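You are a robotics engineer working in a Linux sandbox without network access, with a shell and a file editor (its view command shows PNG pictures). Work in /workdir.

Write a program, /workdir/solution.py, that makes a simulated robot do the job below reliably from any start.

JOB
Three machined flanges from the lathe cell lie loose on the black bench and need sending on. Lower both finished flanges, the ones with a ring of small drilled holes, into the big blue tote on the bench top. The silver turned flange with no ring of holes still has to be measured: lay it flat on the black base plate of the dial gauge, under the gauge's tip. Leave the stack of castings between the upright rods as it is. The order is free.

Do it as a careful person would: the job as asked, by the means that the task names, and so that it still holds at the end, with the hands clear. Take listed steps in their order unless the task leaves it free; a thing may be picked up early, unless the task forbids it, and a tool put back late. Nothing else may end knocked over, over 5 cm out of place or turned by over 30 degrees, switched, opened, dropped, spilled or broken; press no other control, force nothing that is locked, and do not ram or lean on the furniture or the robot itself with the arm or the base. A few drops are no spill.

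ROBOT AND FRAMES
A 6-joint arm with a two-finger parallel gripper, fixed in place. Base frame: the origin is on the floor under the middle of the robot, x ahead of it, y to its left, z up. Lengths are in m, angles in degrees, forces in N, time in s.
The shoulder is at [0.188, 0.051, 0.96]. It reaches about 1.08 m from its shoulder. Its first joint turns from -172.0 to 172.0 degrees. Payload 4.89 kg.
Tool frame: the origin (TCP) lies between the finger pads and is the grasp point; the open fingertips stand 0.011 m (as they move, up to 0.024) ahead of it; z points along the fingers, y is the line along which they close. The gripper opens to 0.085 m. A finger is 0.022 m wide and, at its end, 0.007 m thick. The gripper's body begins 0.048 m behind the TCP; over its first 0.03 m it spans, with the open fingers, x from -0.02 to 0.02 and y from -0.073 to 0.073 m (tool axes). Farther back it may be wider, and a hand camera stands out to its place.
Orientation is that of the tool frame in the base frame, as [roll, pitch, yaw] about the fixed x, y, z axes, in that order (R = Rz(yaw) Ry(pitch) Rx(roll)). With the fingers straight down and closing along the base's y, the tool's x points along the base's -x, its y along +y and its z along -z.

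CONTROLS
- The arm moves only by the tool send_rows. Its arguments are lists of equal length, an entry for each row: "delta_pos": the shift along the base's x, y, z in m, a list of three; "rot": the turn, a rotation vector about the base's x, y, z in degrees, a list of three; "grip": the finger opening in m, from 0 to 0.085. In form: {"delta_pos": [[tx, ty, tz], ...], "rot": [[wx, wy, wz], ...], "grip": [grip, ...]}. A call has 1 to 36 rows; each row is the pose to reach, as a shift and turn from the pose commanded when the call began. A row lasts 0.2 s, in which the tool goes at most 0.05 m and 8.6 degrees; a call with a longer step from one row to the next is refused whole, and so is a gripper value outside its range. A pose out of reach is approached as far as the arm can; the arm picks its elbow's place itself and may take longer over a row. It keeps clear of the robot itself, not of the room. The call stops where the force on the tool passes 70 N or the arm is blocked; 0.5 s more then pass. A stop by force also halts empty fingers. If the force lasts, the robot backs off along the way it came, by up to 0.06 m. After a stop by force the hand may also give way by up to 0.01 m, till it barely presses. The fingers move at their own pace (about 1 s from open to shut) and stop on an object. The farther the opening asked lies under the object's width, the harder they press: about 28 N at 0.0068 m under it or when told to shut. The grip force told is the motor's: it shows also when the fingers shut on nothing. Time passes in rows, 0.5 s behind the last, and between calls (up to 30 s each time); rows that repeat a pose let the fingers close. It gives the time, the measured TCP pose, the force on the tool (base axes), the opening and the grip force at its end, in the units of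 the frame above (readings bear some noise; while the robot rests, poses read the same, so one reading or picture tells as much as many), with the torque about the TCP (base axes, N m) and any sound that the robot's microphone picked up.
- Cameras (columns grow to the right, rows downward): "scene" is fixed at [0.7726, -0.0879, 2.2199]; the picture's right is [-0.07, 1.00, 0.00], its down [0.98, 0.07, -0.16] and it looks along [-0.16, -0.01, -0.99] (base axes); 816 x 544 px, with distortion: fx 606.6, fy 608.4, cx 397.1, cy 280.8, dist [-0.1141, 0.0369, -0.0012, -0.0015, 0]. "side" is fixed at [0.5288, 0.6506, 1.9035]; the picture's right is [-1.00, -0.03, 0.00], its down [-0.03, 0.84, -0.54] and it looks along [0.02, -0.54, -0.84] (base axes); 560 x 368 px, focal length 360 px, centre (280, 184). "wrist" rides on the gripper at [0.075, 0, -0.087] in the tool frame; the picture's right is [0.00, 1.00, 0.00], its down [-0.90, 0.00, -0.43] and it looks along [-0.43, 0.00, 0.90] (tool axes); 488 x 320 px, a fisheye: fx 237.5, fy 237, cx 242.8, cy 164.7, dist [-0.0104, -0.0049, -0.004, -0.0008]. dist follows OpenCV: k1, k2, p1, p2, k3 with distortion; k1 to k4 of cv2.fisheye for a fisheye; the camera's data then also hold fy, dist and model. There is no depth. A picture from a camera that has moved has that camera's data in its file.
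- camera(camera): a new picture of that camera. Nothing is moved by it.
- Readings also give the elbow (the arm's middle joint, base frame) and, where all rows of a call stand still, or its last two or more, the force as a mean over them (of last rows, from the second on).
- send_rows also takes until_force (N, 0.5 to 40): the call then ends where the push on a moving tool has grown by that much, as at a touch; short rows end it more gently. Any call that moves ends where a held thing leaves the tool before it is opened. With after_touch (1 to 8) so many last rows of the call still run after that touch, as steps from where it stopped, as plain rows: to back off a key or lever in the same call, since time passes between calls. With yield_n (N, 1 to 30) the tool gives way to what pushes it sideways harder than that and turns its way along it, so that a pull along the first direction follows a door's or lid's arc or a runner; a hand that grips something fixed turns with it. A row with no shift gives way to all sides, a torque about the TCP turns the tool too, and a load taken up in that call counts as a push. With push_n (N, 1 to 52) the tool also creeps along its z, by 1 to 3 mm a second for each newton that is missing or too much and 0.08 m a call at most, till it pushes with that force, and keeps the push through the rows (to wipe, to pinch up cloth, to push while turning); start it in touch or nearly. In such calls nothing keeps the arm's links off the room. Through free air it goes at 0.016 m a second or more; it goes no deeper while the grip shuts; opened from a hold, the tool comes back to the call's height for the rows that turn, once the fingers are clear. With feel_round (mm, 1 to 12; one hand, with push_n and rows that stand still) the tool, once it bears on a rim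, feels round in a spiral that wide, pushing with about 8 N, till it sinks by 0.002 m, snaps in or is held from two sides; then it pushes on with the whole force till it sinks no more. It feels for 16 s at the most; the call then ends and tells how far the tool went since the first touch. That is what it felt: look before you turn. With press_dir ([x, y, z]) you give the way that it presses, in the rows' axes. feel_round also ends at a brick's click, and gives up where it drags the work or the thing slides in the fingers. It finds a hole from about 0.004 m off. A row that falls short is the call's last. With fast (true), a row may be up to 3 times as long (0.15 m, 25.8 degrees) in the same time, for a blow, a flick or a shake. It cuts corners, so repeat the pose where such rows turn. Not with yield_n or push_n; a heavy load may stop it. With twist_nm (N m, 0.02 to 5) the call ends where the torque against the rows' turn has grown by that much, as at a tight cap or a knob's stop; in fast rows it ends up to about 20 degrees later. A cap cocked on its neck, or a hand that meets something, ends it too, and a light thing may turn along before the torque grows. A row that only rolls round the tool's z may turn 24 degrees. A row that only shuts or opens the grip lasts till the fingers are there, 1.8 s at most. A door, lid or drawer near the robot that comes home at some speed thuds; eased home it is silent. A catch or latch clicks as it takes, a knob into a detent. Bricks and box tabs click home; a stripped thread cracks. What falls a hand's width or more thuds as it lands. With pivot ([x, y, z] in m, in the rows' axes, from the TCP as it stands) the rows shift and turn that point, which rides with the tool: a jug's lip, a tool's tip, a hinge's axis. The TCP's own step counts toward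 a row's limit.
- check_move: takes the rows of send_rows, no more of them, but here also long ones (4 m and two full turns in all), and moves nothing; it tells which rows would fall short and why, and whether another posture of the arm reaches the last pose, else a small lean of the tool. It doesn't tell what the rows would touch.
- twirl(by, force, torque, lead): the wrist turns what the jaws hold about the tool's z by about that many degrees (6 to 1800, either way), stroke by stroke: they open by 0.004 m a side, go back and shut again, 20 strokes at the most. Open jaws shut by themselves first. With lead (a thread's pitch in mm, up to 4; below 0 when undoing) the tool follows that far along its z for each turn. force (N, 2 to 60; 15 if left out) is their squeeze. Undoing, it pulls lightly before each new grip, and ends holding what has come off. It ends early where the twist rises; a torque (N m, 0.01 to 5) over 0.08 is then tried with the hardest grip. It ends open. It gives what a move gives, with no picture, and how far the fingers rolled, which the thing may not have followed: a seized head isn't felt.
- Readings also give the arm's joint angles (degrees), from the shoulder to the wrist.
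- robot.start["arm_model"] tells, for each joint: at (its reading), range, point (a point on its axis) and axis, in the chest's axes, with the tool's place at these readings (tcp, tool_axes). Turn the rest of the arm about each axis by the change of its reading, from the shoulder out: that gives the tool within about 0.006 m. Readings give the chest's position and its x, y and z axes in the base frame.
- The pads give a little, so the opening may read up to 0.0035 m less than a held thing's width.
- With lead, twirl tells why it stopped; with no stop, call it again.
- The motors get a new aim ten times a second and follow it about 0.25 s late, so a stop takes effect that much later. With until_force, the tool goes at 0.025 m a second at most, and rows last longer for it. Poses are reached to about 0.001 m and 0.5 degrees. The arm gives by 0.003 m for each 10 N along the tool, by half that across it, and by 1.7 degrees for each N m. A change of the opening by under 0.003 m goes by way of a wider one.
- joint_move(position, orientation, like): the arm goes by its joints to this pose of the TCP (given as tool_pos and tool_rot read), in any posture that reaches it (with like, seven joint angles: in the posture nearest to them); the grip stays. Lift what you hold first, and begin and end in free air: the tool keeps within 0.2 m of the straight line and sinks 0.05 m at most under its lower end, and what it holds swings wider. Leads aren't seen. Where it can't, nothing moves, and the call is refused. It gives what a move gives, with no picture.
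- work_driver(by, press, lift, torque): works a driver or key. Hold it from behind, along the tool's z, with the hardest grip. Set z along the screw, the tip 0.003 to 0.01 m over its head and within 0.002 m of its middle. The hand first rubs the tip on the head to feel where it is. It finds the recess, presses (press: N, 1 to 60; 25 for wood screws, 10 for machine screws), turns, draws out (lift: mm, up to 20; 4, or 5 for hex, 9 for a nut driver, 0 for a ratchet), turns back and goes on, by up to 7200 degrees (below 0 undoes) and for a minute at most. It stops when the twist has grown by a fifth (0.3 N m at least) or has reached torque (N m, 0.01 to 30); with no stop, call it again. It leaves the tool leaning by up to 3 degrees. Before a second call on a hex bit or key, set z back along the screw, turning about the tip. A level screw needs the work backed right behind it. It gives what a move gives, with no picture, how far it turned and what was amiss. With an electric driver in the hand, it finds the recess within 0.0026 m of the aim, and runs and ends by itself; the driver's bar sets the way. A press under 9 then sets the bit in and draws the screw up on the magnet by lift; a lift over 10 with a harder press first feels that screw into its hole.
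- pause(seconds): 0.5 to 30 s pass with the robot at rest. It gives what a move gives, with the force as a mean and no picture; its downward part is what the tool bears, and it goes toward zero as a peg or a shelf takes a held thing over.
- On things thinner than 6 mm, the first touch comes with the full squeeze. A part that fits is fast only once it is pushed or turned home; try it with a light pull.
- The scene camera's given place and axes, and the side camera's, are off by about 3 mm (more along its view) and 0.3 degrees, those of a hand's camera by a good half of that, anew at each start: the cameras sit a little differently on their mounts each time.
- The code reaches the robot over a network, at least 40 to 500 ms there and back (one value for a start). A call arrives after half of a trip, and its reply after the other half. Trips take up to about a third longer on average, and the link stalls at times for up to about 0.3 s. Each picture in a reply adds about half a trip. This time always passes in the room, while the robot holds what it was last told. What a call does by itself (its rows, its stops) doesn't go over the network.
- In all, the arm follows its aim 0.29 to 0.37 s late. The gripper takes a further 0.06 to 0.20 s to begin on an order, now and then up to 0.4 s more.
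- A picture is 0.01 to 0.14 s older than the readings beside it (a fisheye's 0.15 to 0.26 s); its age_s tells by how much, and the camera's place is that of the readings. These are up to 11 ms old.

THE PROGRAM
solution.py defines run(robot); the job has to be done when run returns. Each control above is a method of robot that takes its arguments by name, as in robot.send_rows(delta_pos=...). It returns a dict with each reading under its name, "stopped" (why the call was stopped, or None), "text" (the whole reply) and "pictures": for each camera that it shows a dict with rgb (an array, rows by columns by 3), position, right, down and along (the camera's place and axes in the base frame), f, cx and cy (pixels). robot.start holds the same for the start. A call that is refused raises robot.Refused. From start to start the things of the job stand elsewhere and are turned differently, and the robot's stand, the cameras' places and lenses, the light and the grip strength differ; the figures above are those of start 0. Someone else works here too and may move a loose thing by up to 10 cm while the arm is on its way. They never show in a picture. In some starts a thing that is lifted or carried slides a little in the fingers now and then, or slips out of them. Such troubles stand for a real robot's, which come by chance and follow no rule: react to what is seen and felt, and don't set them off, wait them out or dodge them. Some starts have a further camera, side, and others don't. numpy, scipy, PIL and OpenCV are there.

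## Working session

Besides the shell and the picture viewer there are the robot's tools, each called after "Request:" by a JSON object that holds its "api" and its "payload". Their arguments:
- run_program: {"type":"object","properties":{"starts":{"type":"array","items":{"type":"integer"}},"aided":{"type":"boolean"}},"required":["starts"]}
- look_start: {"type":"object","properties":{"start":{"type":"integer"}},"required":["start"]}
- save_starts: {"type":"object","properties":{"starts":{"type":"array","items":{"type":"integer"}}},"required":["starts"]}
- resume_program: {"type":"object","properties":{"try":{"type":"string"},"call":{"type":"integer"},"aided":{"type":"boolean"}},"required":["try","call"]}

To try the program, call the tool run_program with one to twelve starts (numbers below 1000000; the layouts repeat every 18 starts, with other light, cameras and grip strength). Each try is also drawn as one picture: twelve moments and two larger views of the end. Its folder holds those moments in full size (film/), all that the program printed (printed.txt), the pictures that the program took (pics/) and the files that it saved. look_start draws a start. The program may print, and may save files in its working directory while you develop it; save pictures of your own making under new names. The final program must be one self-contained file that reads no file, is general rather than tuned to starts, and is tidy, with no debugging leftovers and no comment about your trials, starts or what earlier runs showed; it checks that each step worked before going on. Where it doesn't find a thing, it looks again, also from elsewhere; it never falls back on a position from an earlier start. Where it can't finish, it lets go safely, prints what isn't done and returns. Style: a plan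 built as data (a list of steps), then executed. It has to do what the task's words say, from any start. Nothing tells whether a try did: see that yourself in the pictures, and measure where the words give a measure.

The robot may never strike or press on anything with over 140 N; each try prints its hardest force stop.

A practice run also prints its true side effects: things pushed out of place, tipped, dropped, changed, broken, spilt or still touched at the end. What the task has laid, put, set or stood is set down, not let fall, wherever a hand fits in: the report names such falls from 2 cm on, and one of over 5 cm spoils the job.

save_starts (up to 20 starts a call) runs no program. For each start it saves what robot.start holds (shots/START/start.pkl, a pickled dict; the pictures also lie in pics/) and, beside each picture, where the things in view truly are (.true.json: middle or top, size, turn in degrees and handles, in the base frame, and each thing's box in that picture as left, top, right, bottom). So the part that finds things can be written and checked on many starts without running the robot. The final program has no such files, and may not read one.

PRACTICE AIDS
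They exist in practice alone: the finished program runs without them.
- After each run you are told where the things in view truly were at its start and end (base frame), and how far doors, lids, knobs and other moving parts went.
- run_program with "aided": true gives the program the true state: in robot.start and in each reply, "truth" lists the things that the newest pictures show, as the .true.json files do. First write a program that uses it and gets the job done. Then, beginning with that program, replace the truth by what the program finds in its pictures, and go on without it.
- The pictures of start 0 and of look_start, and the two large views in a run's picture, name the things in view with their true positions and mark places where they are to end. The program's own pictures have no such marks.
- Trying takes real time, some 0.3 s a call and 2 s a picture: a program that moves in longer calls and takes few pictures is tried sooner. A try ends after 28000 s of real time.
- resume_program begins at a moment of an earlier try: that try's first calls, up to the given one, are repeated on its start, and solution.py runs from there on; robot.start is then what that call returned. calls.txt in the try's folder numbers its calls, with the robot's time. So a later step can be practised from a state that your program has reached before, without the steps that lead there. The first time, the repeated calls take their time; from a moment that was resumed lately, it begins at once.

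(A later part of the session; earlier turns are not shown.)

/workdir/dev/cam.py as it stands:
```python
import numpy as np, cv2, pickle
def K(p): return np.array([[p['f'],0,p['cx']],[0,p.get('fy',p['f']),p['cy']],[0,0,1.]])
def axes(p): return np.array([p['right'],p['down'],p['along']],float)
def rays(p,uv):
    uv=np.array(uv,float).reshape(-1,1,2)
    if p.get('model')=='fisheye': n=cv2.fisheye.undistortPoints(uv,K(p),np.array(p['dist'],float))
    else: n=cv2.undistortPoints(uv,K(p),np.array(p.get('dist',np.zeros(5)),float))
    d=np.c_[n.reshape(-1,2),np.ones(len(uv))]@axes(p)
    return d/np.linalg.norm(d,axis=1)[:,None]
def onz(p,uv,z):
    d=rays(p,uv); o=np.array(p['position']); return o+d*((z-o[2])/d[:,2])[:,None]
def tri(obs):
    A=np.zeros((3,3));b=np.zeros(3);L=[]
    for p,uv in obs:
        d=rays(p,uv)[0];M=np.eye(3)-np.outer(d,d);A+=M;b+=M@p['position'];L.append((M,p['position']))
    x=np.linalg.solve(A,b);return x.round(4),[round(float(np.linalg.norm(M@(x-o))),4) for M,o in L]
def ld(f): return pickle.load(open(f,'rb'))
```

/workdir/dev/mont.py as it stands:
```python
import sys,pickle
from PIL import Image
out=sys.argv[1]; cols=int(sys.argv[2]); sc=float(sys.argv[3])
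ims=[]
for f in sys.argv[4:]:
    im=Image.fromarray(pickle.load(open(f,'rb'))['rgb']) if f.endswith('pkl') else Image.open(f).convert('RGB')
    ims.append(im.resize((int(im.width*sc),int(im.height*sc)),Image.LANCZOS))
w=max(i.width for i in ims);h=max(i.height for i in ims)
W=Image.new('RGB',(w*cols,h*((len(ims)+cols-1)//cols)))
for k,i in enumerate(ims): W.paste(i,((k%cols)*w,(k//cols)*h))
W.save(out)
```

Request:
{"api": "run_program", "payload": {"starts": [0], "aided": true}}

```text
start 0: the program ran to its end; ended at 43 s after 30 calls; force stops 0; side effects: none; picture: runs/004_start0/film.png
truly, at the start (base frame, m): drilled flange middle [0.58, -0.185, 0.866], turned -90.0 degrees; finished parts box middle [0.585, 0.256, 0.94], turned 78.0 degrees; drilled flange middle [0.58, -0.37, 0.866], turned -90.0 degrees; turned flange middle [0.67, -0.64, 0.866], turned 85.0 degrees; gauge table top [0.875, -0.2, 0.89], turned -90.0 degrees
truly, at the end (base frame, m): drilled flange middle [0.58, -0.185, 0.866], turned -90.0 degrees; finished parts box middle [0.585, 0.256, 0.94], turned 78.0 degrees; drilled flange middle [0.58, -0.369, 0.866], turned -90.0 degrees; turned flange middle [0.67, -0.64, 0.866], turned 85.0 degrees; gauge table top [0.875, -0.2, 0.89], turned -90.0 degrees
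truly, parts that move: gauge plunger slides from 0 (shut) to 18 (open) mm: -0 at the start, -0 to -0 on the way, -0 at the end
_top_z': [1.073, 1.106]}, {'name': 'cast flange', 'centre': [0.91, -0.515, 0.881], 'size': [0.18, 0.18, 0.033], 'yaw': -90.0, 'tilt': 0, 'foot_top_z': [0.865, 0.898]}, {'name': 'cast flange', 'centre': [0.91, -0.515, 1.115], 'size': [0.18, 0.18, 0.033], 'yaw': 90.0, 'tilt': 0, 'foot_top_z': [1.099, 1.132]}, {'name': 'cast flange', 'centre': [0.91, -0.516, 1.141], 'size': [0.18, 0.18, 0.033], 'yaw': 157.0, 'tilt': 0, 'foot_top_z': [1.125, 1.158]}]
t 22.5 [0.5795, -0.42, 0.8897] [-179.8, 0.1, -179.9] F [-0.5, -0.2, -6.8] T [-0.32, 0.0, 0.0] gap 0.0787 27.7 stop None []
t 24.2 [0.5795, -0.4197, 0.87] [-180.0, 0.1, -179.9] F [-0.4, 0.0, -6.4] T [-0.26, 0.02, 0.04] gap 0.0787 27.3 stop stopped in row 6: the force on the tool changed by as much as was asked; the commanded pose now lies on the row's line, as far along as the tool got []
t 25.3 [0.5796, -0.4198, 0.8701] [-180.0, 0.1, -179.9] F [0.3, -0.6, 0.5] T [0.0, 0.01, -0.02] gap 0.0851 0.1 stop None []
t 26.4 [0.5806, -0.4204, 0.9519] [-179.8, -0.4, -179.9] F [-0.7, 0.0, -0.2] T [0.0, -0.01, 0.0] gap 0.0851 0.2 stop None []
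time: 26.4
tool_pos: [0.5806, -0.4204, 0.9519]
tool_rot: [-179.8, -0.4, -179.9]
ft_force: [-0.7, 0.0, -0.2]
torque: [0.0, -0.01, 0.0]
finger_gap: 0.0851
grasp_force: 0.2
joint angles: [-50.3, 26.9, 0.0, 84.8, 111.5, 90.4, -50.5]
elbow: [0.1887, -0.1454, 1.3401]
joints allow a turn about the tool's z of: [220.0, -120.0]
chest position: [0.0, 0.0, 0.9599]
chest axes: [[1.0, 0.0, 0.0], [0.0, 1.0, 0.0], [0.0, 0.0, 1.0]]
t 28.8 [0.5495, -0.1989, 1.1982] [179.8, 0.0, -179.9] F [-0.3, 1.4, -0.2] T [0.04, 0.0, -0.02] gap 0.0851 0.0 stop None []
t 32.3 [0.6, 0.2569, 1.2002] [180.0, 0.3, -180.0] F [-0.4, 0.2, 0.0] T [0.0, 0.0, 0.01] gap 0.0851 0.1 stop None []
t 34.2 [0.6301, 0.2547, 1.0797] [180.0, 0.0, 167.6] F [-0.2, -0.3, -0.9] T [0.02, 0.02, -0.03] gap 0.0851 0.1 stop None []
t 36.0 [0.6295, 0.2558, 0.981] [-180.0, 0.0, 168.2] F [0.5, -1.1, 0.8] T [0.02, -0.02, -0.02] gap 0.0851 0.0 stop None []
t 37.8 [0.5855, 0.2561, 0.9002] [-180.0, 0.0, 168.2] F [0.1, 0.7, 0.9] T [0.01, 0.01, 0.0] gap 0.0851 0.0 stop None []
t 40.3 [0.5849, 0.2558, 0.8646] [-180.0, 0.0, 168.2] F [-0.1, -0.7, 1.4] T [0.02, 0.03, 0.01] gap 0.0851 0.4 stop stopped in row 10: the force on the tool changed by as much as was asked; the commanded pose now lies on the row's line, as far along as the tool got []
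t 43.1 [0.584, 0.2551, 1.1994] [180.0, -0.1, 167.7] F [-0.4, -0.4, 0.3] T [0.01, 0.01, 0.05] gap 0.0851 0.0 stop None []
```

```bash
cd /workdir; cut -c1-260 runs/004_start0/printed.txt | head -14; grep -o "{'name': 'drilled[^}]*}" runs/004_start0/printed.txt; grep -o "'name': '[a-z ]*'" runs/004_start0/printed.txt | sort | uniq -c;  python3 dev/mont.py pics/z.png 3 1.1 runs/004_start0/c{0,1,2,3,4,5,7,8,9}.pkl
```

```text
t 2.9 [0.5807, -0.4209, 0.9299] [180.0, -0.1, -180.0] F [-0.5, -0.9, -0.4] T [0.02, 0.0, -0.01] gap 0.0852 0.2 stop None []
t 4.1 [0.5792, -0.4194, 0.9004] [180.0, 0.0, -180.0] F [1.1, 0.4, 0.1] T [0.02, -0.02, 0.05] gap 0.0852 0.1 stop None []
t 6.3 [0.5804, -0.4196, 0.8696] [180.0, 0.0, -180.0] F [-0.2, -0.2, 0.9] T [0.01, 0.01, -0.03] gap 0.0852 0.1 stop None []
t 8.2 [0.5801, -0.4198, 0.8701] [180.0, 0.0, -179.9] F [-0.1, -0.2, 0.2] T [0.14, 0.1, 0.0] gap 0.0787 27.2 stop None []
t 9.5 [0.5802, -0.4199, 0.8701] [180.0, 0.0, -179.9] F [0.1, 2.5, 1.4] T [-0.05, -0.1, 0.06] gap 0.0787 27.9 stop None []
t 11.5 [0.5813, -0.4195, 0.8989] [-179.9, -0.1, -179.9] F [-0.2, -1.1, -6.7] T [-0.35, 0.03, 0.02] gap 0.0787 27.6 stop None []
t 14.1 [0.5798, -0.4205, 1.0007] [179.8, 0.3, 179.6] F [0.4, 0.7, -5.9] T [-0.34, -0.03, -0.02] gap 0.0787 27.5 stop None []
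t 19.8 [0.5797, -0.4205, 1.0007] [179.8, 0.3, 179.6] F [0.2, 0.7, -5.8] T [-0.34, 0.01, 0.01] gap 0.0787 27.6 stop None []
[{'name': 'drilled flange', 'centre': [0.58, -0.185, 0.866], 'size': [0.18, 0.18, 0.032], 'yaw': -90.0, 'tilt': 0, 'foot_top_z': [0.85, 0.882]}, {'name': 'finished parts box', 'centre': [0.585, 0.256, 0.94], 'size': [0.4, 0.3, 0.18], 'yaw': 78.0, 'tilt': 0, 'f
t 22.5 [0.5795, -0.42, 0.8897] [-179.8, 0.1, -179.9] F [-0.5, -0.2, -6.8] T [-0.32, 0.0, 0.0] gap 0.0787 27.7 stop None []
t 24.2 [0.5795, -0.4197, 0.87] [-180.0, 0.1, -179.9] F [-0.4, 0.0, -6.4] T [-0.26, 0.02, 0.04] gap 0.0787 27.3 stop stopped in row 6: the force on the tool changed by as much as was asked; the commanded pose now lies on the row's line, as far along as the tool
t 25.3 [0.5796, -0.4198, 0.8701] [-180.0, 0.1, -179.9] F [0.3, -0.6, 0.5] T [0.0, 0.01, -0.02] gap 0.0851 0.1 stop None []
t 26.4 [0.5806, -0.4204, 0.9519] [-179.8, -0.4, -179.9] F [-0.7, 0.0, -0.2] T [0.0, -0.01, 0.0] gap 0.0851 0.2 stop None []
time: 26.4
{'name': 'drilled flange', 'centre': [0.58, -0.185, 0.866], 'size': [0.18, 0.18, 0.032], 'yaw': -90.0, 'tilt': 0, 'foot_top_z': [0.85, 0.882]}
{'name': 'drilled flange', 'centre': [0.58, -0.37, 0.997], 'size': [0.18, 0.18, 0.032], 'yaw': -91.0, 'tilt': 0, 'foot_top_z': [0.98, 1.014]}
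     11 'name': 'cast flange'
      2 'name': 'drilled flange'
      1 'name': 'finished parts box'
      1 'name': 'gauge table'
      1 'name': 'turned flange'
```

View /workdir/pics/z.png

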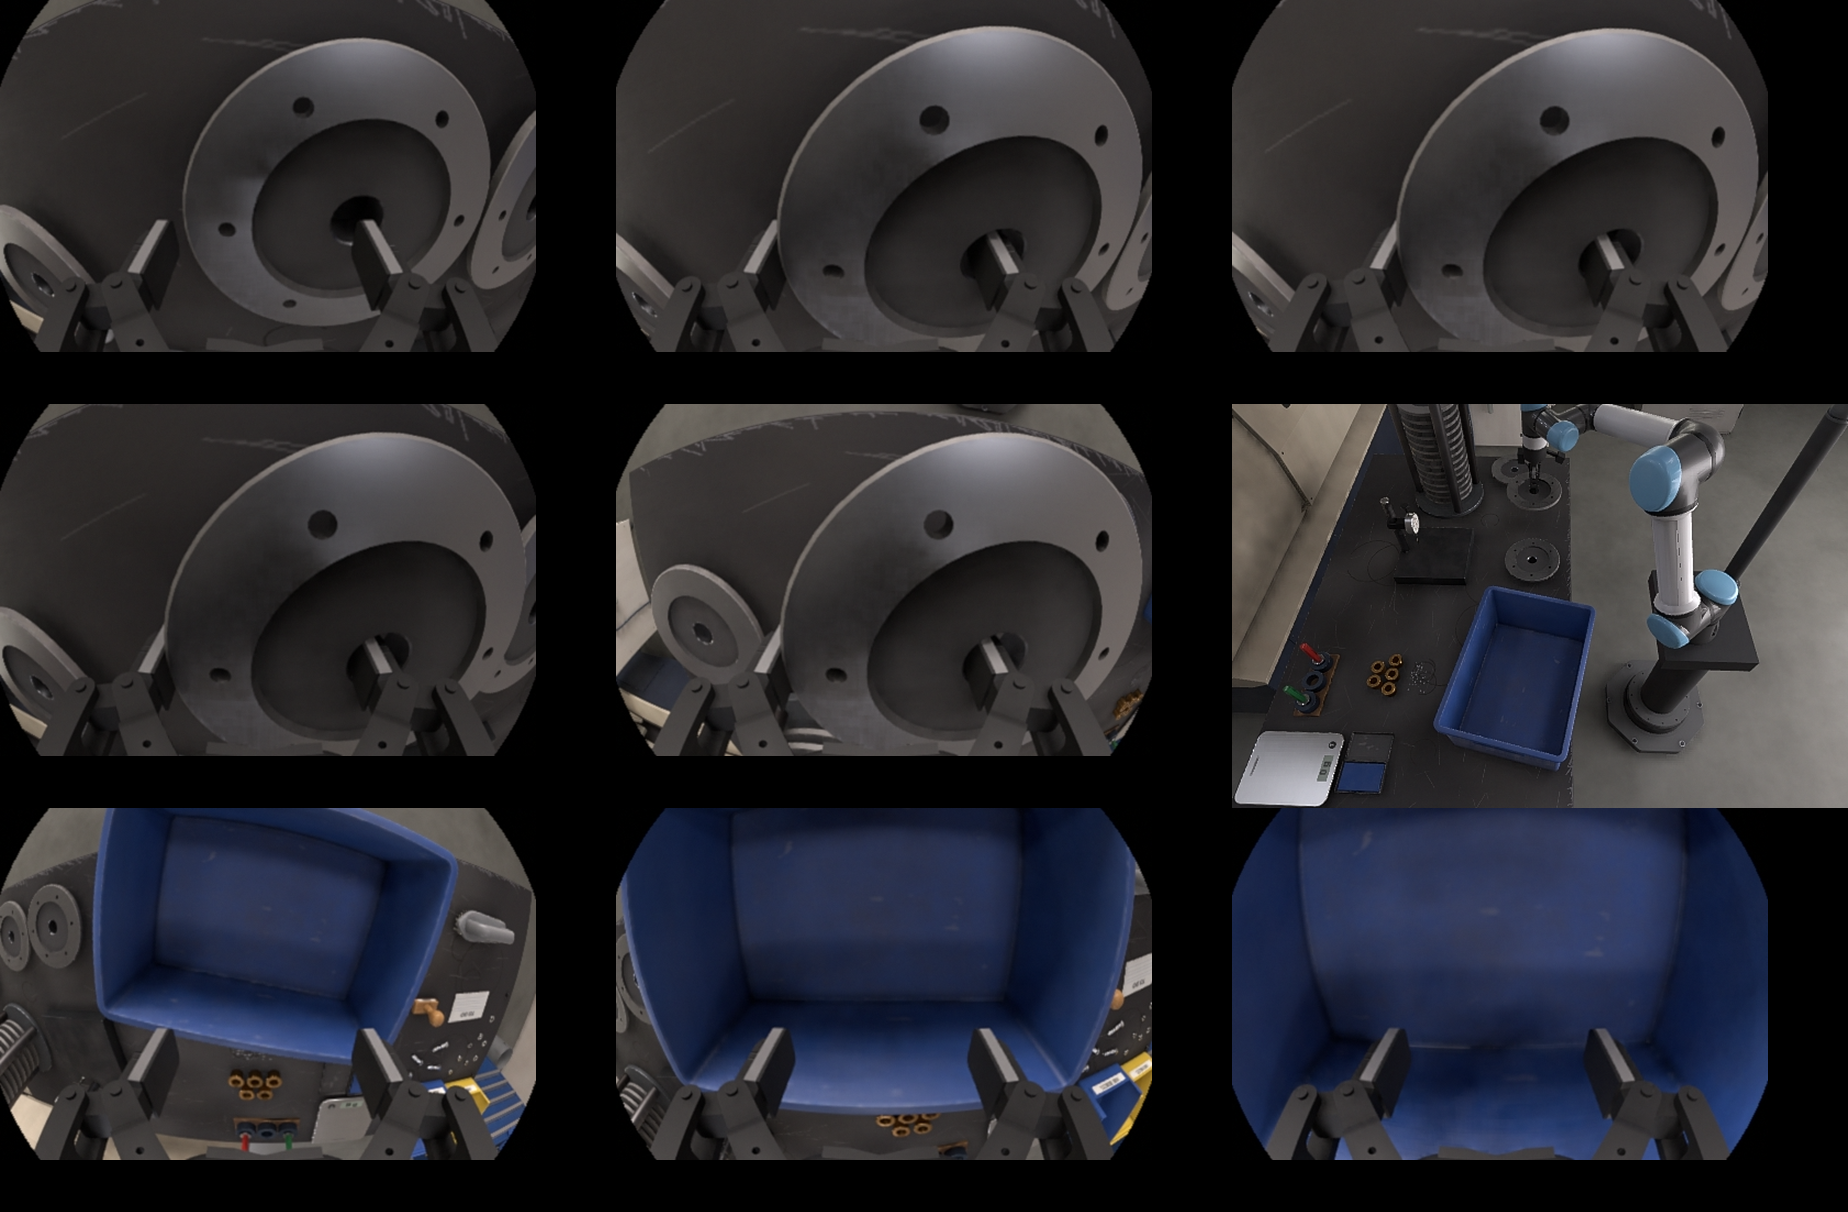

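```bash
cd /workdir/dev; cat >> cam.py <<'E'
def project(p,P):
    P=np.asarray(P,float); q=(P.reshape(-1,3)-p['position'])@axes(p).T
    z=np.maximum(q[:,2],1e-6); x,y=q[:,0]/z,q[:,1]/z
    if p.get('model')=='fisheye':
        r=np.hypot(x,y)+1e-12; t=np.arctan(r); k=p['dist']
        s=t*(1+k[0]*t**2+k[1]*t**4+k[2]*t**6+k[3]*t**8)/r; x,y=x*s,y*s
    elif 'dist' in p:
        k1,k2,p1,p2,k3=p['dist']; r2=x*x+y*y; s=1+k1*r2+k2*r2**2+k3*r2**3
        x,y=x*s+2*p1*x*y+p2*(r2+2*x*x),y*s+p1*(r2+2*y*y)+2*p2*x*y
    return np.stack([p['f']*x+p['cx'],p.get('fy',p['f'])*y+p['cy']],-1).reshape(*P.shape[:-1],2)
def top(p,c,yaw,z,hx,hy,res):
    xs=np.arange(-hx,hx,res);ys=np.arange(-hy,hy,res);X,Y=np.meshgrid(xs,ys,indexing='ij')
    a=np.radians(yaw);P=np.stack([c[0]+X*np.cos(a)-Y*np.sin(a),c[1]+X*np.sin(a)+Y*np.cos(a),0*X+z],-1)
    uv=project(p,P).astype(np.float32)
    return cv2.remap(p['rgb'],uv[...,0],uv[...,1],cv2.INTER_CUBIC)
E
cat > t2.py <<'E'
from cam import *
from PIL import Image
ims=[]
for n,z in (('c7',1.03),('c8',0.854),('c7',0.854),('c9',0.854)):
    p=ld(f'../runs/004_start0/{n}.pkl')
    im=top(p,(0.585,0.256),-12,z,0.17,0.22,0.0005)
    im=np.clip(im*2.0,0,255).astype(np.uint8)
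    for v in np.arange(-0.2,0.21,0.01):
        j=int(round((v+0.22)/0.0005)); cv2.line(im,(j,335),(j,345 if round(v*100)%5 else 360),(255,255,0),1)
    for v in np.arange(-0.15,0.16,0.01):
        j=int(round((v+0.17)/0.0005)); cv2.line(im,(435,j),(445 if round(v*100)%5 else 460,j),(255,255,0),1)
    ims.append(im)
Image.fromarray(np.vstack([np.hstack(ims[:2]),np.hstack(ims[2:])])).save('../pics/z.png')
E
python3 t2.py
```

```text
(no output)
```

View /workdir/pics/z.png

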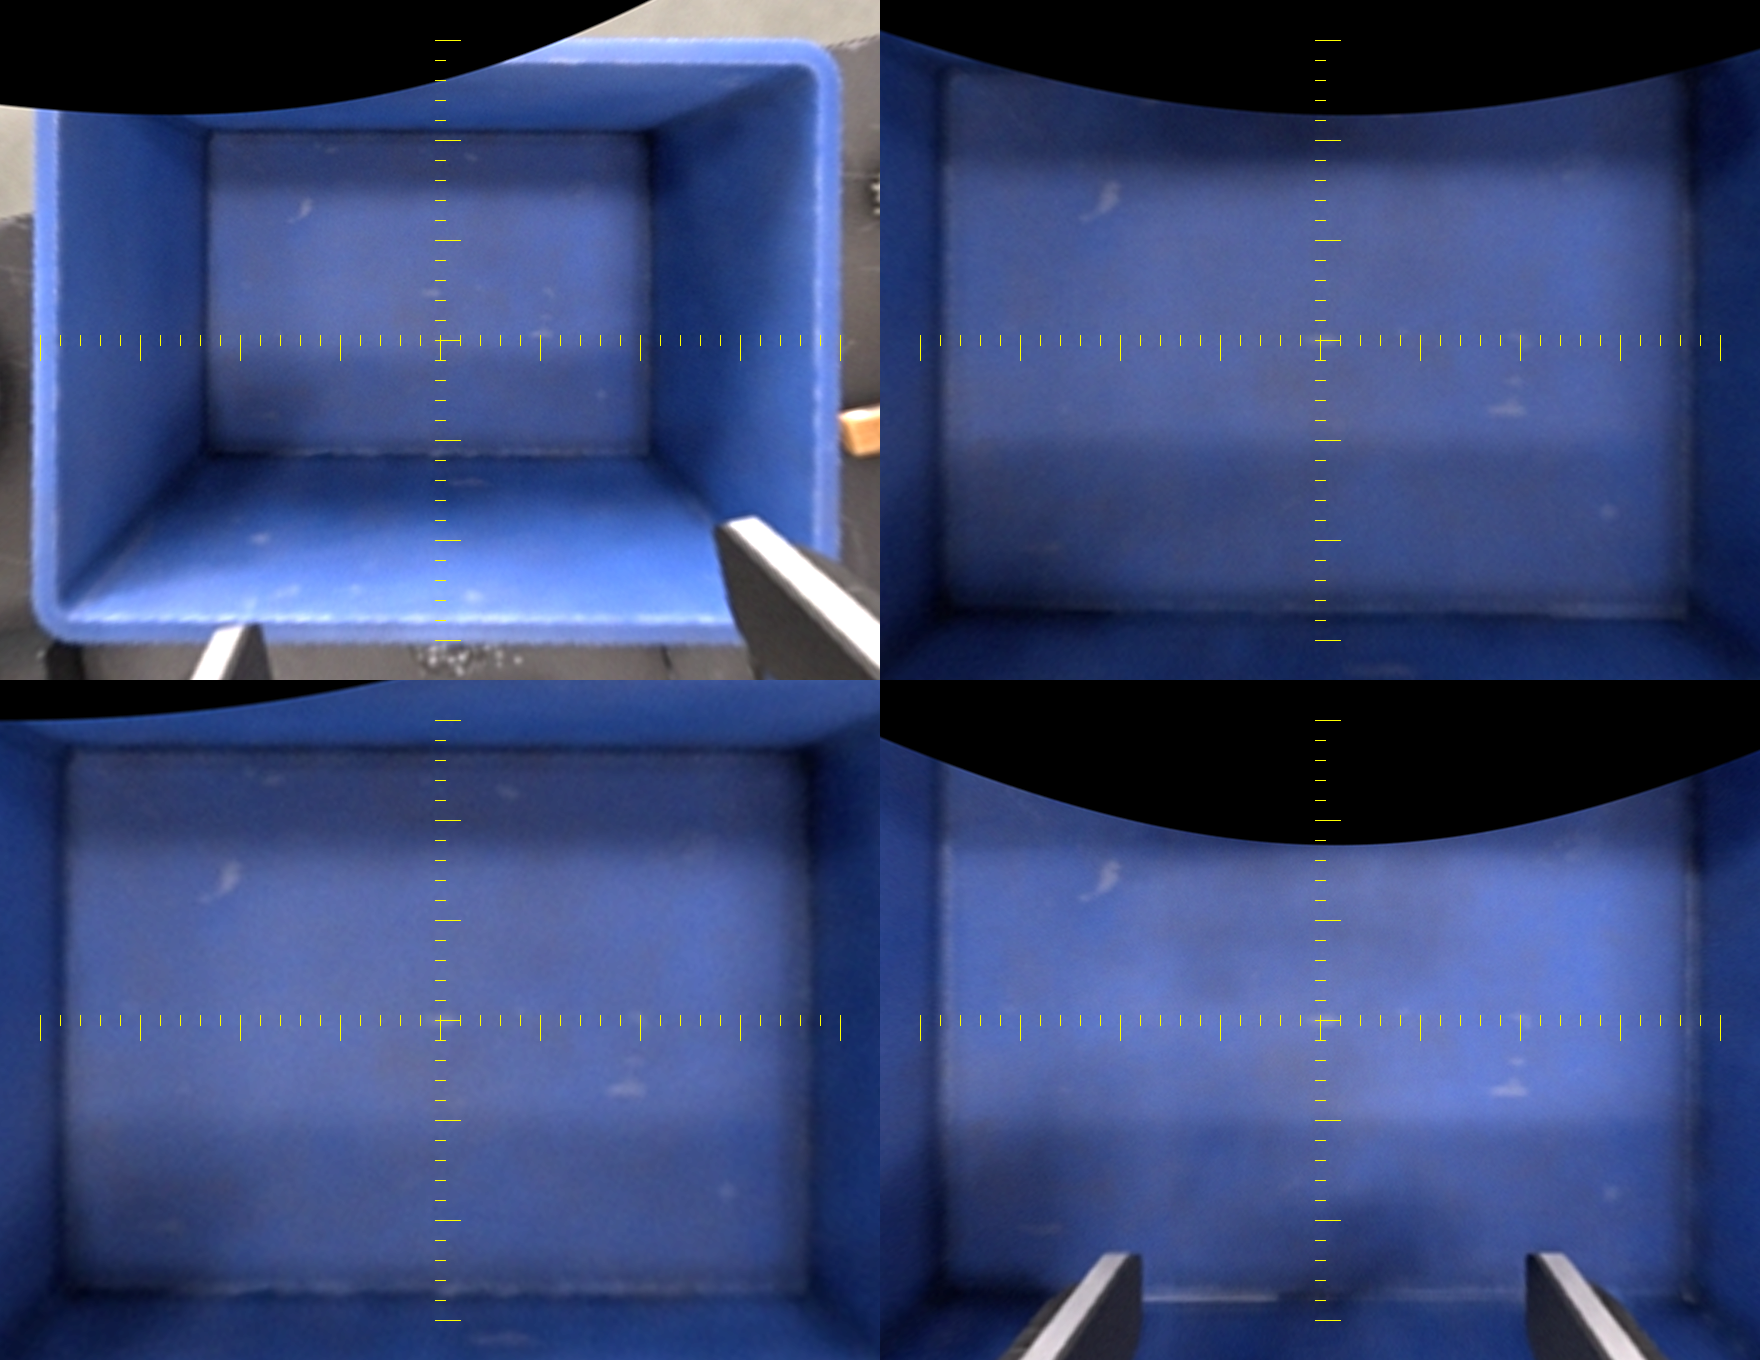

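```bash
cd /workdir; cat > dev/aided.py <<'E'
import numpy as np, cv2, pickle
from scipy.spatial.transform import Rotation as Rot
DOWN = Rot.from_euler('xyz', [180, 0, 180], degrees=True)
def rz(a): return Rot.from_euler('z', a, degrees=True)
def unit(a): return np.array([np.cos(np.radians(a)), np.sin(np.radians(a))])
def orient(yaw, lean=(0,0,0)): return Rot.from_rotvec(lean, degrees=True) * rz(yaw) * DOWN

class Arm:
    def __init__(s, robot):
        s.r = robot; s.last = robot.start; s.grip = 0.085; s.n = 0
    @property
    def p(s): return np.array(s.last['tool_pos'])
    @property
    def R(s): return Rot.from_euler('xyz', s.last['tool_rot'], degrees=True)
    def att(s):
        z = s.R.apply([0,0,1]); ax = np.cross([0,0,-1], z); n=np.linalg.norm(ax)
        lean = ax/max(n,1e-9)*np.degrees(np.arcsin(min(n,1)))
        yaw = (Rot.from_rotvec(lean,degrees=True).inv()*s.R*DOWN.inv()).as_rotvec(degrees=True)[2]
        q = s.last['joint angles']; ref = q[0]-q[6]
        return ref+(yaw-ref+180)%360-180, lean
    def move(s, p=None, yaw=None, lean=(0,0,0), step=0.04, tag='', **kw):
        p0, R0 = s.p, s.R; y0, l0 = s.att()
        p = p0 if p is None else np.array(p); yaw = y0 if yaw is None else yaw; lean=np.array(lean,float)
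        n = int(np.ceil(max(1, np.linalg.norm(p-p0)/step, (abs(yaw-y0)+np.linalg.norm(lean-l0))/8)))
        if kw: f = np.arange(1,n+1)/n
        else:
            v = np.r_[0.3,0.65,np.ones(max(n-1,0)),0.65,0.3,0.1]; f=np.r_[np.cumsum(v)/v.sum(),1]
        poses = [(p0+(p-p0)*k, orient(y0+(yaw-y0)*k, l0+(lean-l0)*k)) for k in f]
        while poses:
            part, poses = poses[:36], poses[36:]
            s.last = s.r.send_rows(delta_pos=[(a-p0).tolist() for a,b in part], rot=[(b*R0.inv()).as_rotvec(degrees=True).tolist() for a,b in part], grip=[s.grip]*len(part), **kw)
            p0, R0 = part[-1]
            if s.last['stopped']: break
        s.show(tag, p); return s.last['stopped']
    def fingers(s, g):
        s.grip = g
        s.last = s.r.send_rows(delta_pos=[[0,0,0]]*2, rot=[[0,0,0]]*2, grip=[g]*2); s.show('grip', s.p)
    def show(s, tag, p):
        l = s.last
        extra=[x for x in l['text'].split('\n') if x.split(':')[0] not in ('time','tool_pos','tool_rot','ft_force','torque','finger_gap','grasp_force','joint angles','elbow','chest position','chest axes',"joints allow a turn about the tool's z of")]
        print(tag, l['time'], l['tool_pos'], 'err', ((s.p-p)*1000).round(1), 'F', l['ft_force'], 'T', l['torque'], 'gap', l['finger_gap'], l['grasp_force'], (l['stopped'] or '')[:90], [e[:150] for e in extra if not e.startswith('stopped')])
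    def pic(s, cam, name):
        r = s.r.camera(camera=cam)
        s.n += 1
        pickle.dump(dict(r['pictures'][cam], truth=r.get('truth'), tool_pos=r.get('tool_pos', s.last['tool_pos']), tool_rot=r.get('tool_rot', s.last['tool_rot']), gap=s.last['finger_gap'], cam=cam), open(f'p{s.n:02d}_{name}.pkl', 'wb'))
        print('  pic', s.n, name, [(t['name'][:3], t.get('centre'), t.get('tilt')) for t in r['truth'] if t['name'][:3] in ('dri','tur','fin')])
        return r['truth']

def named(t, n): return [x for x in t if x['name'] == n]
def box_sd(P, c, yaw, h):
    q = np.abs((P-c)@np.array([unit(yaw), unit(yaw+90)]).T)-h
    return np.linalg.norm(np.maximum(q,0),axis=-1)+np.minimum(q.max(-1),0)
HAND = np.array([[0,0.055,0.025],[0,-0.055,0.025],[0,0,0.045],[0.08,0,0.035]])
def hand_clear(c, yaw, side, tote, stack, others):
    ex, ey = -unit(yaw), unit(yaw+90); t = c-side*0.05*ey
    P = t+HAND[:,:1]*ex+HAND[:,1:2]*ey
    d = [(np.abs(box_sd(P, np.array(tote['centre'][:2]), tote['yaw'], [0.194,0.144]))-0.006-HAND[:,2]).min(), (np.linalg.norm(P-stack,axis=1)-0.14-HAND[:,2]).min()]
    d += [np.linalg.norm(t-side*0.046*ey-o)-0.09-0.012 for o in others]
    return min(d)
def q1(p): return np.degrees(np.arctan2(p[1], p[0]-0.06)-np.arcsin(0.133/np.hypot(p[0]-0.06,p[1])))*1+0
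def run(robot):
    a = Arm(robot)
    truth = robot.start['truth']
    g = np.array(named(truth,'gauge table')[0]['top']); stack = g[:2]+[0.035,-0.315]
    for y in (0.25,-0.1,-0.45):
        a.move([0.5,y,1.25],0,(0,-15,0)); a.pic('wrist','survey')
    a.move([0.25,-0.45,1.25],-45); truth = a.pic('scene','survey')
    a.move([0.55,-0.2,1.2],0)
    a.move([g[0]-0.1,g[1],1.12],0,(0,-12,0)); a.pic('wrist','gauge')
    a.move([0.55,-0.1,1.2],0)
    tote = named(truth,'finished parts box')[0]
    ty = (tote['yaw']-90+90)%180-90
    a.move([*(np.array(tote['centre'][:2])-0.03*unit(ty)),1.25],ty); a.pic('wrist','tote')
    fl = sorted(named(truth,'drilled flange'),key=lambda t:-t['centre'][1])+named(truth,'turned flange')
    for k,f in enumerate(fl):
        c = np.array(f['centre'][:2]); others=[np.array(o['centre'][:2]) for o in fl[k+1:]]
        def fresh(tr):
            global_t = named(tr,'finished parts box')
            cand = named(tr,f['name'])
            return np.array(min(cand,key=lambda t:np.linalg.norm(np.array(t['centre'][:2])-c))['centre']), (global_t or [tote])[0]
        for attempt in range(3):
            if k==0 and attempt==0:
                for yw in (-100,60):
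                    a.move([*(c-0.02*unit(yw)),1.08],yw); a.pic('wrist','calib')
            a.move([*(c-0.02*unit(0)),1.08],0); c3,tote = fresh(a.pic('wrist','high')); c=c3[:2]
            opts=[(min(hand_clear(c,yw,sd,tote,stack,others),0.04)-1e-4*abs(yw),yw,sd) for yw in range(-150,100,10) for sd in (1,-1)]
            sc,yaw,side=max(opts); print('grasp',sc,yaw,side)
            off=-side*0.05*unit(yaw+90); dz=c3[2]-0.866
            a.move([*(c+off),1.08],yaw)
            a.move([*(c+off),0.96+dz],yaw); c3,tote=fresh(a.pic('wrist','mid'))
            if np.linalg.norm(c3[:2]-c)>0.01: c=c3[:2]; print('MOVED'); a.move([*a.p[:2],1.08]); continue
            a.move([*(c+off),0.905+dz],yaw); c3,tote=fresh(a.pic('wrist','low'))
            if np.linalg.norm(c3[:2]-c)>0.002: c=c3[:2]; print('MOVED'); a.move([*a.p[:2],1.08]); continue
            a.move([*(c+off),0.867+dz],yaw,step=0.005,until_force=5,tag='insert')
            a.fingers(0)
            a.move([*(c+off),0.912+dz],yaw,step=0.02,tag='lift'); a.pic('wrist','held')
            def lost(): return a.last['finger_gap']<0.07
            def carry():
                nonlocal tote
                if k<2:
                    tc=np.array(tote['centre'][:2]); cc=c.copy()
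                    while box_sd(cc,tc,tote['yaw'],[0.2,0.15])<0.12: cc=cc+[0,-0.005]
                    a.move([*(cc+off),0.912],yaw)
                    if lost(): return
                    a.move([*(cc+off),1.08],yaw)
                    if lost(): return
                    tote=named(a.pic('scene','carry'),'finished parts box')[0]; tc=np.array(tote['centre'][:2])
                    A=np.array([unit(tote['yaw']),unit(tote['yaw']+90)])
                    spots=sorted([np.array([sx*0.087,sy*0.037])@A for sx in (1,-1) for sy in (1,-1)],key=lambda v:-v[0])
                    spot=tc+(spots[0] if k==0 else -spots[0])
                    oth=[] if k==0 else [tc+spots[0]]
                    sc,y2=max((min(hand_clear(spot,yw,side,tote,stack,oth),0.025)-1e-5*abs(yw-yaw),yw) for yw in range(-150,150,10)); print('place',sc,y2)
                    t=spot-side*0.05*unit(y2+90)
                    a.move([*t,1.08],y2)
                    if lost(): return
                    a.pic('wrist','over'); a.pic('scene','over')
                    a.move([*t,0.89],y2,step=0.01,until_force=5)
                    if lost(): return
                    a.move([*t,0.86],y2,step=0.002,until_force=5,tag='down')
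                    a.last=robot.pause(seconds=0.5); a.show('rest',a.p)
                    a.fingers(0.085)
                    a.move([*a.p[:2],0.93],y2,step=0.015); a.pic('wrist','placed')
                    a.move([*a.p[:2],1.1],y2); a.pic('wrist','placedhigh')
                else:
                    y2=-90*side; ex=np.array([1.0,0])
                    a.move([c[0]-0.04+off[0],c[1]+off[1],0.93],yaw)
                    if lost(): return
                    a.move([g[0]-0.27-0.05,g[1]-0.1,0.93],y2)
                    if lost(): return
                    a.move([g[0]-0.1-0.05,g[1],0.93],y2); a.pic('wrist','held')
                    if lost(): return
                    T=Rot.from_euler('y',9,degrees=True); rel=np.array([-0.05-0.032,0,0.017])
                    a.move(g+[0.032-0.05,0,0.004]+T.apply(rel),y2,(0,9,0),tag='tilt'); a.pic('wrist','tilt')
                    a.move(g+[0.032,0,0.004]+T.apply(rel),y2,(0,9,0),step=0.005,until_force=5,tag='in'); a.pic('wrist','under')
                    a.move(g+[0.032,0,0.004]+rel,y2,tag='flat')
                    a.move(g+[0.032,0,-0.008]+rel,y2,step=0.002,until_force=5,tag='down')
                    a.last=robot.pause(seconds=0.5); a.show('rest',a.p)
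                    a.fingers(0.085)
                    a.move([*a.p[:2],0.96],y2,step=0.015); a.pic('wrist','placed')
                    a.move([g[0]-0.1,g[1],1.0],y2); a.move([g[0]-0.1,g[1],1.1],0,(0,-12,0)); a.pic('wrist','ongauge')
                return True
            if not lost() and carry(): break
            print('LOST'); a.pic('wrist','lost'); a.fingers(0.085); a.move([*a.p[:2],1.1]); a.pic('wrist','lost')
            tr=a.pic('scene','lost')
            cand=min(named(tr,f['name']),key=lambda t:np.linalg.norm(np.array(t['centre'][:2])-a.p[:2])); c=np.array(cand['centre'][:2])
            if k<2 and box_sd(c,np.array(tote['centre'][:2]),tote['yaw'],[0.2,0.15])<0: break
    a.move([0.5,-0.2,1.2],0); a.move([0.25,-0.45,1.25],-45); a.pic('scene','end')
E
cp dev/aided.py solution.py
```

```text
(no output)
```

Request:
{"api": "run_program", "payload": {"starts": [0], "aided": true}}

```text
start 0: the program ran to its end; ended at 243 s after 142 calls; force stops 0; side effects: none; picture: runs/005_start0/film.png
truly, at the start (base frame, m): drilled flange middle [0.58, -0.185, 0.866], turned -90.0 degrees; finished parts box middle [0.585, 0.256, 0.94], turned 78.0 degrees; drilled flange middle [0.58, -0.37, 0.866], turned -90.0 degrees; turned flange middle [0.67, -0.64, 0.866], turned 85.0 degrees; gauge table top [0.875, -0.2, 0.89], turned -90.0 degrees
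truly, at the end (base frame, m): drilled flange middle [0.64, 0.334, 0.87], turned -40.0 degrees; finished parts box middle [0.585, 0.256, 0.94], turned 78.0 degrees; drilled flange middle [0.541, 0.182, 0.87], turned 20.0 degrees; turned flange middle [0.875, -0.199, 0.906], turned -16.0 degrees; gauge table top [0.875, -0.2, 0.89], turned -90.0 degrees
truly, parts that move: gauge plunger slides from 0 (shut) to 18 (open) mm: -0 at the start, -0 to 4.1 on the way, 2 at the end; gauge needle turns from -5 (shut) to 660 (open) degrees: -0 at the start, -0 to 71 on the way, 71 at the end
0] T [-0.02, 0.34, 0.04] gap 0.0778 26.7  []
 216.3 [0.7246, -0.1999, 0.9298] err [-0.4  0.1 -0.2] F [-0.5, -0.4, -6.3] T [0.0, 0.34, 0.01] gap 0.0778 27.1  []
  pic 48 held [('dri', [0.64, 0.334, 0.87], 0), ('fin', [0.585, 0.256, 0.94], 0), ('dri', [0.541, 0.182, 0.87], 0), ('tur', [0.775, -0.199, 0.928], 0)]
tilt 218.5 [0.7788, -0.2009, 0.9226] err [ 0.1 -0.9 -1. ] F [0.0, -0.1, -7.2] T [0.0, 0.35, -0.01] gap 0.0778 26.4  []
  pic 49 tilt [('dri', [0.64, 0.334, 0.87], 0), ('fin', [0.585, 0.256, 0.94], 0), ('dri', [0.541, 0.182, 0.87], 0), ('tur', [0.829, -0.2, 0.913], 9)]
in 221.2 [0.8285, -0.1995, 0.9242] err [-0.2  0.5  0.6] F [-1.3, 0.4, -6.5] T [-0.01, 0.35, 0.03] gap 0.0778 27.0  []
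  pic 50 under [('dri', [0.64, 0.334, 0.87], 0), ('fin', [0.585, 0.256, 0.94], 0), ('dri', [0.541, 0.182, 0.87], 0), ('tur', [0.878, -0.198, 0.915], 9)]
flat 223.4 [0.8254, -0.2007, 0.9107] err [ 0.4 -0.7 -0.3] F [1.3, 0.3, -7.8] T [-0.03, 0.45, 0.09] gap 0.0778 27.0  []
down 225.0 [0.8246, -0.2, 0.9074] err [-0.4  0.   8.4] F [1.2, -0.3, -4.2] T [-0.03, 0.19, 0.0] gap 0.0778 27.3 stopped in row 5: the force on the tool changed by as much as was asked; the commanded pos []
rest 226.1 [0.8247, -0.2, 0.9075] err [0. 0. 0.] F [0.2, -0.3, -5.1] T [0.05, 0.27, -0.02] gap 0.0778 26.8  ['mean force: [-0.18, -0.37, -5.31]']
grip 227.3 [0.8247, -0.2001, 0.9076] err [0. 0. 0.] F [-0.3, -0.2, 0.0] T [0.04, -0.02, 0.02] gap 0.0851 0.0  ['mean force: [-0.25, 0.18, -1.18]']
 229.8 [0.8256, -0.2001, 0.9595] err [ 0.9  0.  -0.5] F [-0.4, 0.1, 0.5] T [0.0, -0.01, -0.01] gap 0.0851 0.1  []
  pic 51 placed [('dri', [0.64, 0.334, 0.87], 0), ('fin', [0.585, 0.256, 0.94], 0), ('dri', [0.541, 0.182, 0.87], 0), ('tur', [0.875, -0.199, 0.906], 0)]
 231.9 [0.7748, -0.1993, 1.0005] err [-0.2  0.7  0.5] F [-0.5, 0.6, -0.6] T [-0.03, 0.02, 0.02] gap 0.0851 0.0  []
 236.2 [0.7747, -0.2007, 1.0999] err [-0.3 -0.7 -0.1] F [-0.4, -0.7, -0.6] T [0.04, -0.01, 0.01] gap 0.0851 0.1  []
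  pic 52 ongauge [('dri', [0.64, 0.334, 0.87], 0), ('fin', [0.585, 0.256, 0.94], 0), ('dri', [0.541, 0.182, 0.87], 0), ('tur', [0.875, -0.199, 0.906], 0)]
 239.6 [0.5, -0.1996, 1.1999] err [ 0.   0.4 -0.1] F [0.0, 0.0, 0.3] T [-0.05, -0.01, -0.01] gap 0.0851 0.1  []
 243.0 [0.2502, -0.4503, 1.2496] err [ 0.2 -0.3 -0.4] F [0.7, 0.3, -0.2] T [0.03, -0.03, 0.0] gap 0.0851 0.0  []
  pic 53 end [('dri', [0.64, 0.334, 0.87], 0), ('fin', [0.585, 0.256, 0.94], 0), ('dri', [0.541, 0.182, 0.87], 0), ('tur', [0.875, -0.199, 0.906], 0)]
```

View /workdir/runs/005_start0/film.png

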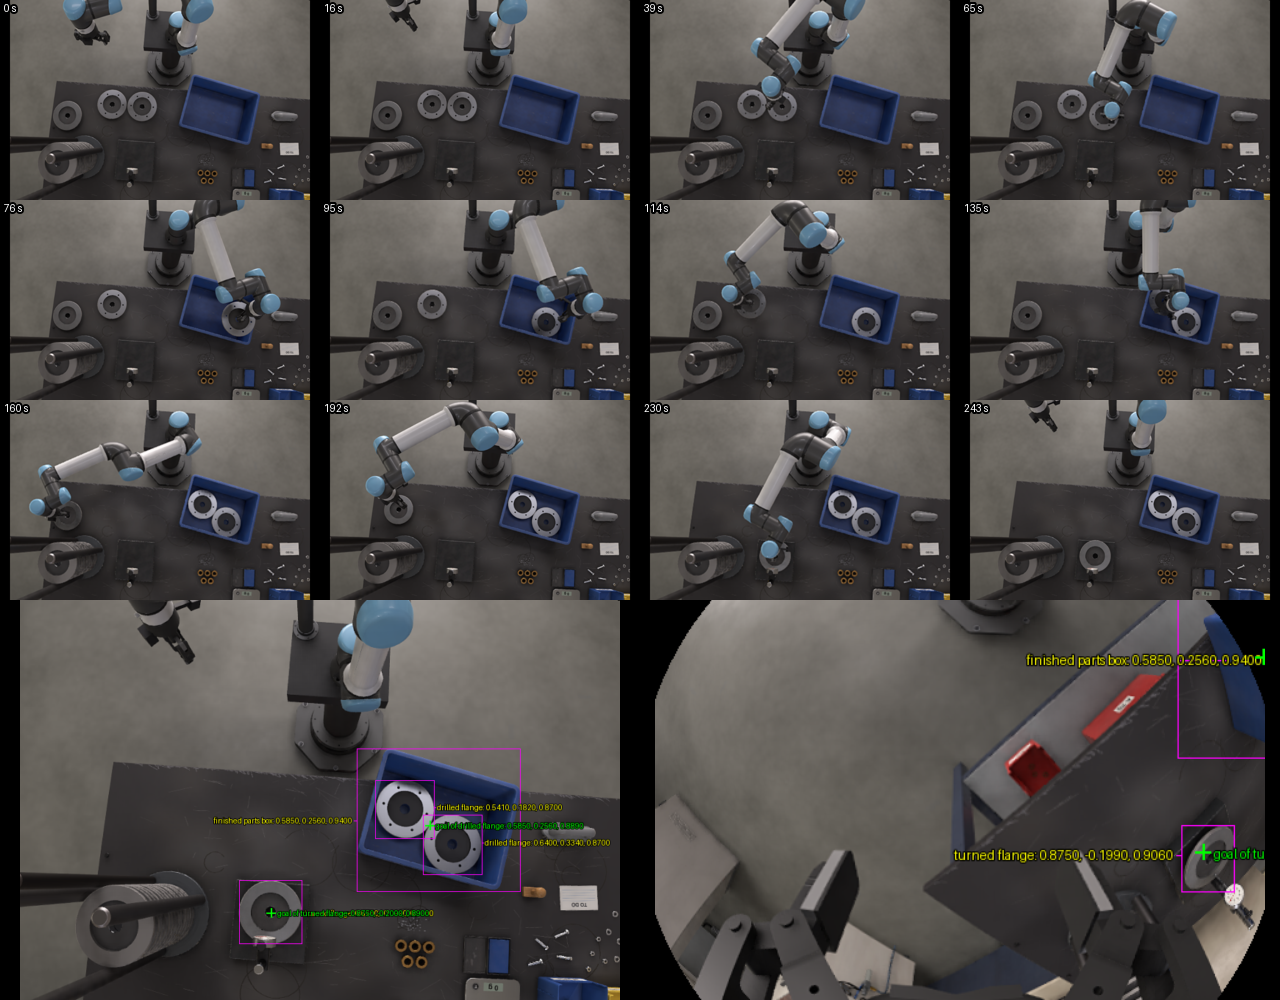

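```bash
cd /workdir; grep -v "pic " runs/005_start0/printed.txt | cut -c1-170 | sed -n 8,48p; du -sh runs/005_start0; df -h . | tail -1; ls runs/005_start0/*.pkl | xargs -n1 basename | tr '\n' ' '
```

```text
 29.2 [0.5553, 0.2623, 1.2501] err [-0.4  0.1  0.1] F [0.3, 0.2, -0.5] T [-0.01, -0.01, 0.0] gap 0.0852 0.1  []
 33.4 [0.5839, -0.1649, 1.0799] err [ 0.4  0.4 -0.1] F [-0.1, -0.5, 0.4] T [0.02, 0.03, -0.02] gap 0.0852 0.0  []
 39.4 [0.5702, -0.2026, 1.0803] err [ 0.2 -0.3  0.3] F [-1.0, -0.2, -0.4] T [-0.02, -0.02, 0.0] gap 0.0852 0.0  []
 42.7 [0.5597, -0.1847, 1.0801] err [-0.3  0.3  0.1] F [0.0, 1.2, -0.2] T [-0.02, 0.0, -0.01] gap 0.0852 0.0  []
grasp 0.04 0 -1
 44.9 [0.5799, -0.135, 1.0792] err [-0.1  0.  -0.8] F [0.0, -0.1, 0.1] T [0.01, 0.02, -0.03] gap 0.0852 0.1  []
 47.1 [0.5798, -0.1348, 0.9609] err [-0.2  0.2  0.9] F [-1.0, -0.6, -0.1] T [0.01, 0.04, -0.01] gap 0.0852 0.0  []
 49.3 [0.5808, -0.1361, 0.9047] err [ 0.8 -1.1 -0.3] F [0.4, 1.1, -0.3] T [0.0, -0.03, 0.01] gap 0.0852 0.0  []
MOVED
 52.1 [0.58, -0.1355, 1.0793] err [-0.8  0.6 -0.7] F [0.5, -0.6, -0.5] T [0.0, 0.03, 0.01] gap 0.0852 0.1  []
 54.1 [0.6126, -0.1679, 1.0812] err [0.6 0.1 1.2] F [0.1, 0.6, 0.0] T [0.0, 0.03, 0.04] gap 0.0852 0.0  []
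grasp 0.04 0 -1
 56.3 [0.6315, -0.1185, 1.0794] err [-0.5 -0.5 -0.6] F [0.0, -0.7, 0.8] T [0.03, 0.02, 0.01] gap 0.0852 0.1  []
 58.6 [0.6323, -0.118, 0.9601] err [0.3 0.  0.1] F [0.2, 0.0, 0.2] T [-0.02, -0.02, 0.01] gap 0.0852 0.0  []
 60.8 [0.6317, -0.1175, 0.9052] err [-0.3  0.5  0.2] F [1.2, -0.8, 0.1] T [-0.02, -0.02, 0.03] gap 0.0852 0.0  []
insert 63.1 [0.6326, -0.1184, 0.8679] err [ 0.6 -0.4  0.9] F [-0.4, 0.3, -1.1] T [-0.01, 0.0, 0.02] gap 0.0852 0.1  []
grip 64.6 [0.6326, -0.1184, 0.867] err [0. 0. 0.] F [-1.8, 2.0, 1.4] T [0.08, -0.02, 0.02] gap 0.0789 27.9  ['mean force: [-0.2, 0.41, 0.12]']
lift 66.8 [0.6317, -0.1175, 0.9113] err [-0.3  0.5 -0.7] F [0.1, -0.4, -6.5] T [0.36, -0.02, 0.01] gap 0.0789 27.4  []
 68.8 [0.6319, -0.1185, 0.9123] err [-0.1 -0.5  0.3] F [-0.7, 0.6, -6.1] T [0.33, -0.05, -0.02] gap 0.0789 28.1  []
 71.5 [0.632, -0.1181, 1.0802] err [ 0.  -0.1  0.2] F [-0.5, 0.4, -7.4] T [0.33, 0.0, -0.01] gap 0.0787 27.7  []
place 0.0245 50
 75.8 [0.6012, 0.3654, 1.0792] err [ 0.2 -0.1 -0.8] F [0.7, 0.4, -6.3] T [0.27, 0.26, 0.04] gap 0.0787 27.8  []
 84.3 [0.6009, 0.3662, 0.8908] err [-0.1  0.7  0.8] F [0.9, 0.4, -6.9] T [0.22, 0.25, 0.01] gap 0.0787 27.8  []
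down 87.5 [0.6011, 0.3658, 0.8711] err [ 0.1  0.3 11.1] F [1.2, 0.1, -4.7] T [0.25, 0.15, 0.02] gap 0.0787 27.4 stopped in row 13: the force on the tool changed by as muc
rest 88.6 [0.6011, 0.3659, 0.8712] err [0. 0. 0.] F [0.0, 1.2, -5.1] T [0.22, 0.21, -0.02] gap 0.0787 27.2  ['mean force: [-0.08, -0.15, -5.24]']
grip 89.8 [0.6012, 0.3658, 0.8713] err [0. 0. 0.] F [0.2, -0.5, 1.0] T [0.04, 0.03, -0.01] gap 0.0854 0.2  ['mean force: [-0.06, 0.03, -1.18]']
 92.3 [0.601, 0.3652, 0.929] err [-0.2 -0.6 -1. ] F [-0.9, -0.4, -1.0] T [0.02, 0.0, 0.01] gap 0.0854 0.1  []
 95.1 [0.6008, 0.3653, 1.1008] err [-0.2  0.1  0.8] F [0.7, -0.4, 0.2] T [0.02, 0.0, -0.01] gap 0.0854 0.2  []
 100.6 [0.5603, -0.3695, 1.0796] err [ 0.3  0.5 -0.4] F [-0.1, -1.0, 1.0] T [-0.05, -0.02, 0.02] gap 0.0854 0.0  []
grasp 0.04 0 1
 102.8 [0.58, -0.4204, 1.0802] err [ 0.  -0.4  0.2] F [0.5, -0.2, -0.6] T [0.01, 0.01, 0.01] gap 0.0854 0.0  []
 105.2 [0.5803, -0.4202, 0.9603] err [ 0.3 -0.2  0.3] F [0.0, -0.2, 0.8] T [-0.01, 0.0, 0.01] gap 0.0854 0.1  []
 107.4 [0.5803, -0.4195, 0.9048] err [ 0.3  0.5 -0.2] F [-0.2, -0.4, -0.4] T [0.02, 0.03, -0.05] gap 0.0854 0.0  []
insert 109.7 [0.5796, -0.4203, 0.8667] err [-0.4 -0.3 -0.3] F [0.0, -0.6, 0.4] T [0.01, 0.02, 0.02] gap 0.0854 0.1  []
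grip 111.8 [0.5788, -0.4204, 0.867] err [0. 0. 0.] F [-0.4, -0.2, 4.0] T [0.47, -0.12, 0.02] gap 0.0788 27.9  ['mean force: [1.03, 0.1, 0.36]']
lift 114.1 [0.5801, -0.4196, 0.9114] err [ 0.1  0.4 -0.6] F [0.1, -0.8, -5.8] T [-0.34, 0.02, 0.0] gap 0.0785 27.2  []
 116.0 [0.5802, -0.4206, 0.9126] err [ 0.2 -0.6  0.6] F [-0.8, 1.6, -6.4] T [-0.34, -0.01, 0.01] gap 0.0785 27.0  []
 118.7 [0.5797, -0.4202, 1.0797] err [-0.3 -0.2 -0.3] F [0.7, 0.1, -6.7] T [-0.32, 0.04, -0.03] gap 0.0785 27.5  []
place 0.020250678434723654 110
 123.7 [0.5787, 0.1965, 1.08] err [1.  0.8 0. ] F [0.0, 0.5, -5.8] T [0.1, -0.32, -0.03] gap 0.0785 27.1  []
 127.1 [0.5783, 0.1968, 1.0245] err [  0.6   1.1 134.5] F [0.2, -0.3, -6.6] T [0.12, -0.3, -0.04] gap 0.0785 26.2 stopped in row 7: the force on the tool changed by as mu
48M	runs/005_start0
/dev/vda        252G  1.5G   80G   2% /
p01_survey.pkl p02_survey.pkl p03_survey.pkl p04_survey.pkl p05_gauge.pkl p06_tote.pkl p07_calib.pkl p08_calib.pkl p09_high.pkl p10_mid.pkl p11_low.pkl p12_high.pkl p13_mid.pkl p14_low.pkl p15_held.pkl p16_carry.pkl p17_over.pkl p18_over.pkl p19_placed.pkl p20_placedhigh.pkl p21_high.pkl p22_mid.pkl p23_low.pkl p24_held.pkl p25_carry.pkl p26_over.pkl p27_over.pkl p28_placed.pkl p29_placedhigh.pkl p30_high.pkl p31_mid.pkl p32_low.pkl p33_held.pkl p34_lost.pkl p35_lost.pkl p36_lost.pkl p37_high.pkl p38_mid.pkl p39_low.pkl p40_held.pkl p41_lost.pkl p42_lost.pkl p43_lost.pkl p44_high.pkl p45_mid.pkl p46_low.pkl p47_held.pkl p48_held.pkl p49_tilt.pkl p50_under.pkl p51_placed.pkl p52_ongauge.pkl p53_end.pkl 
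```

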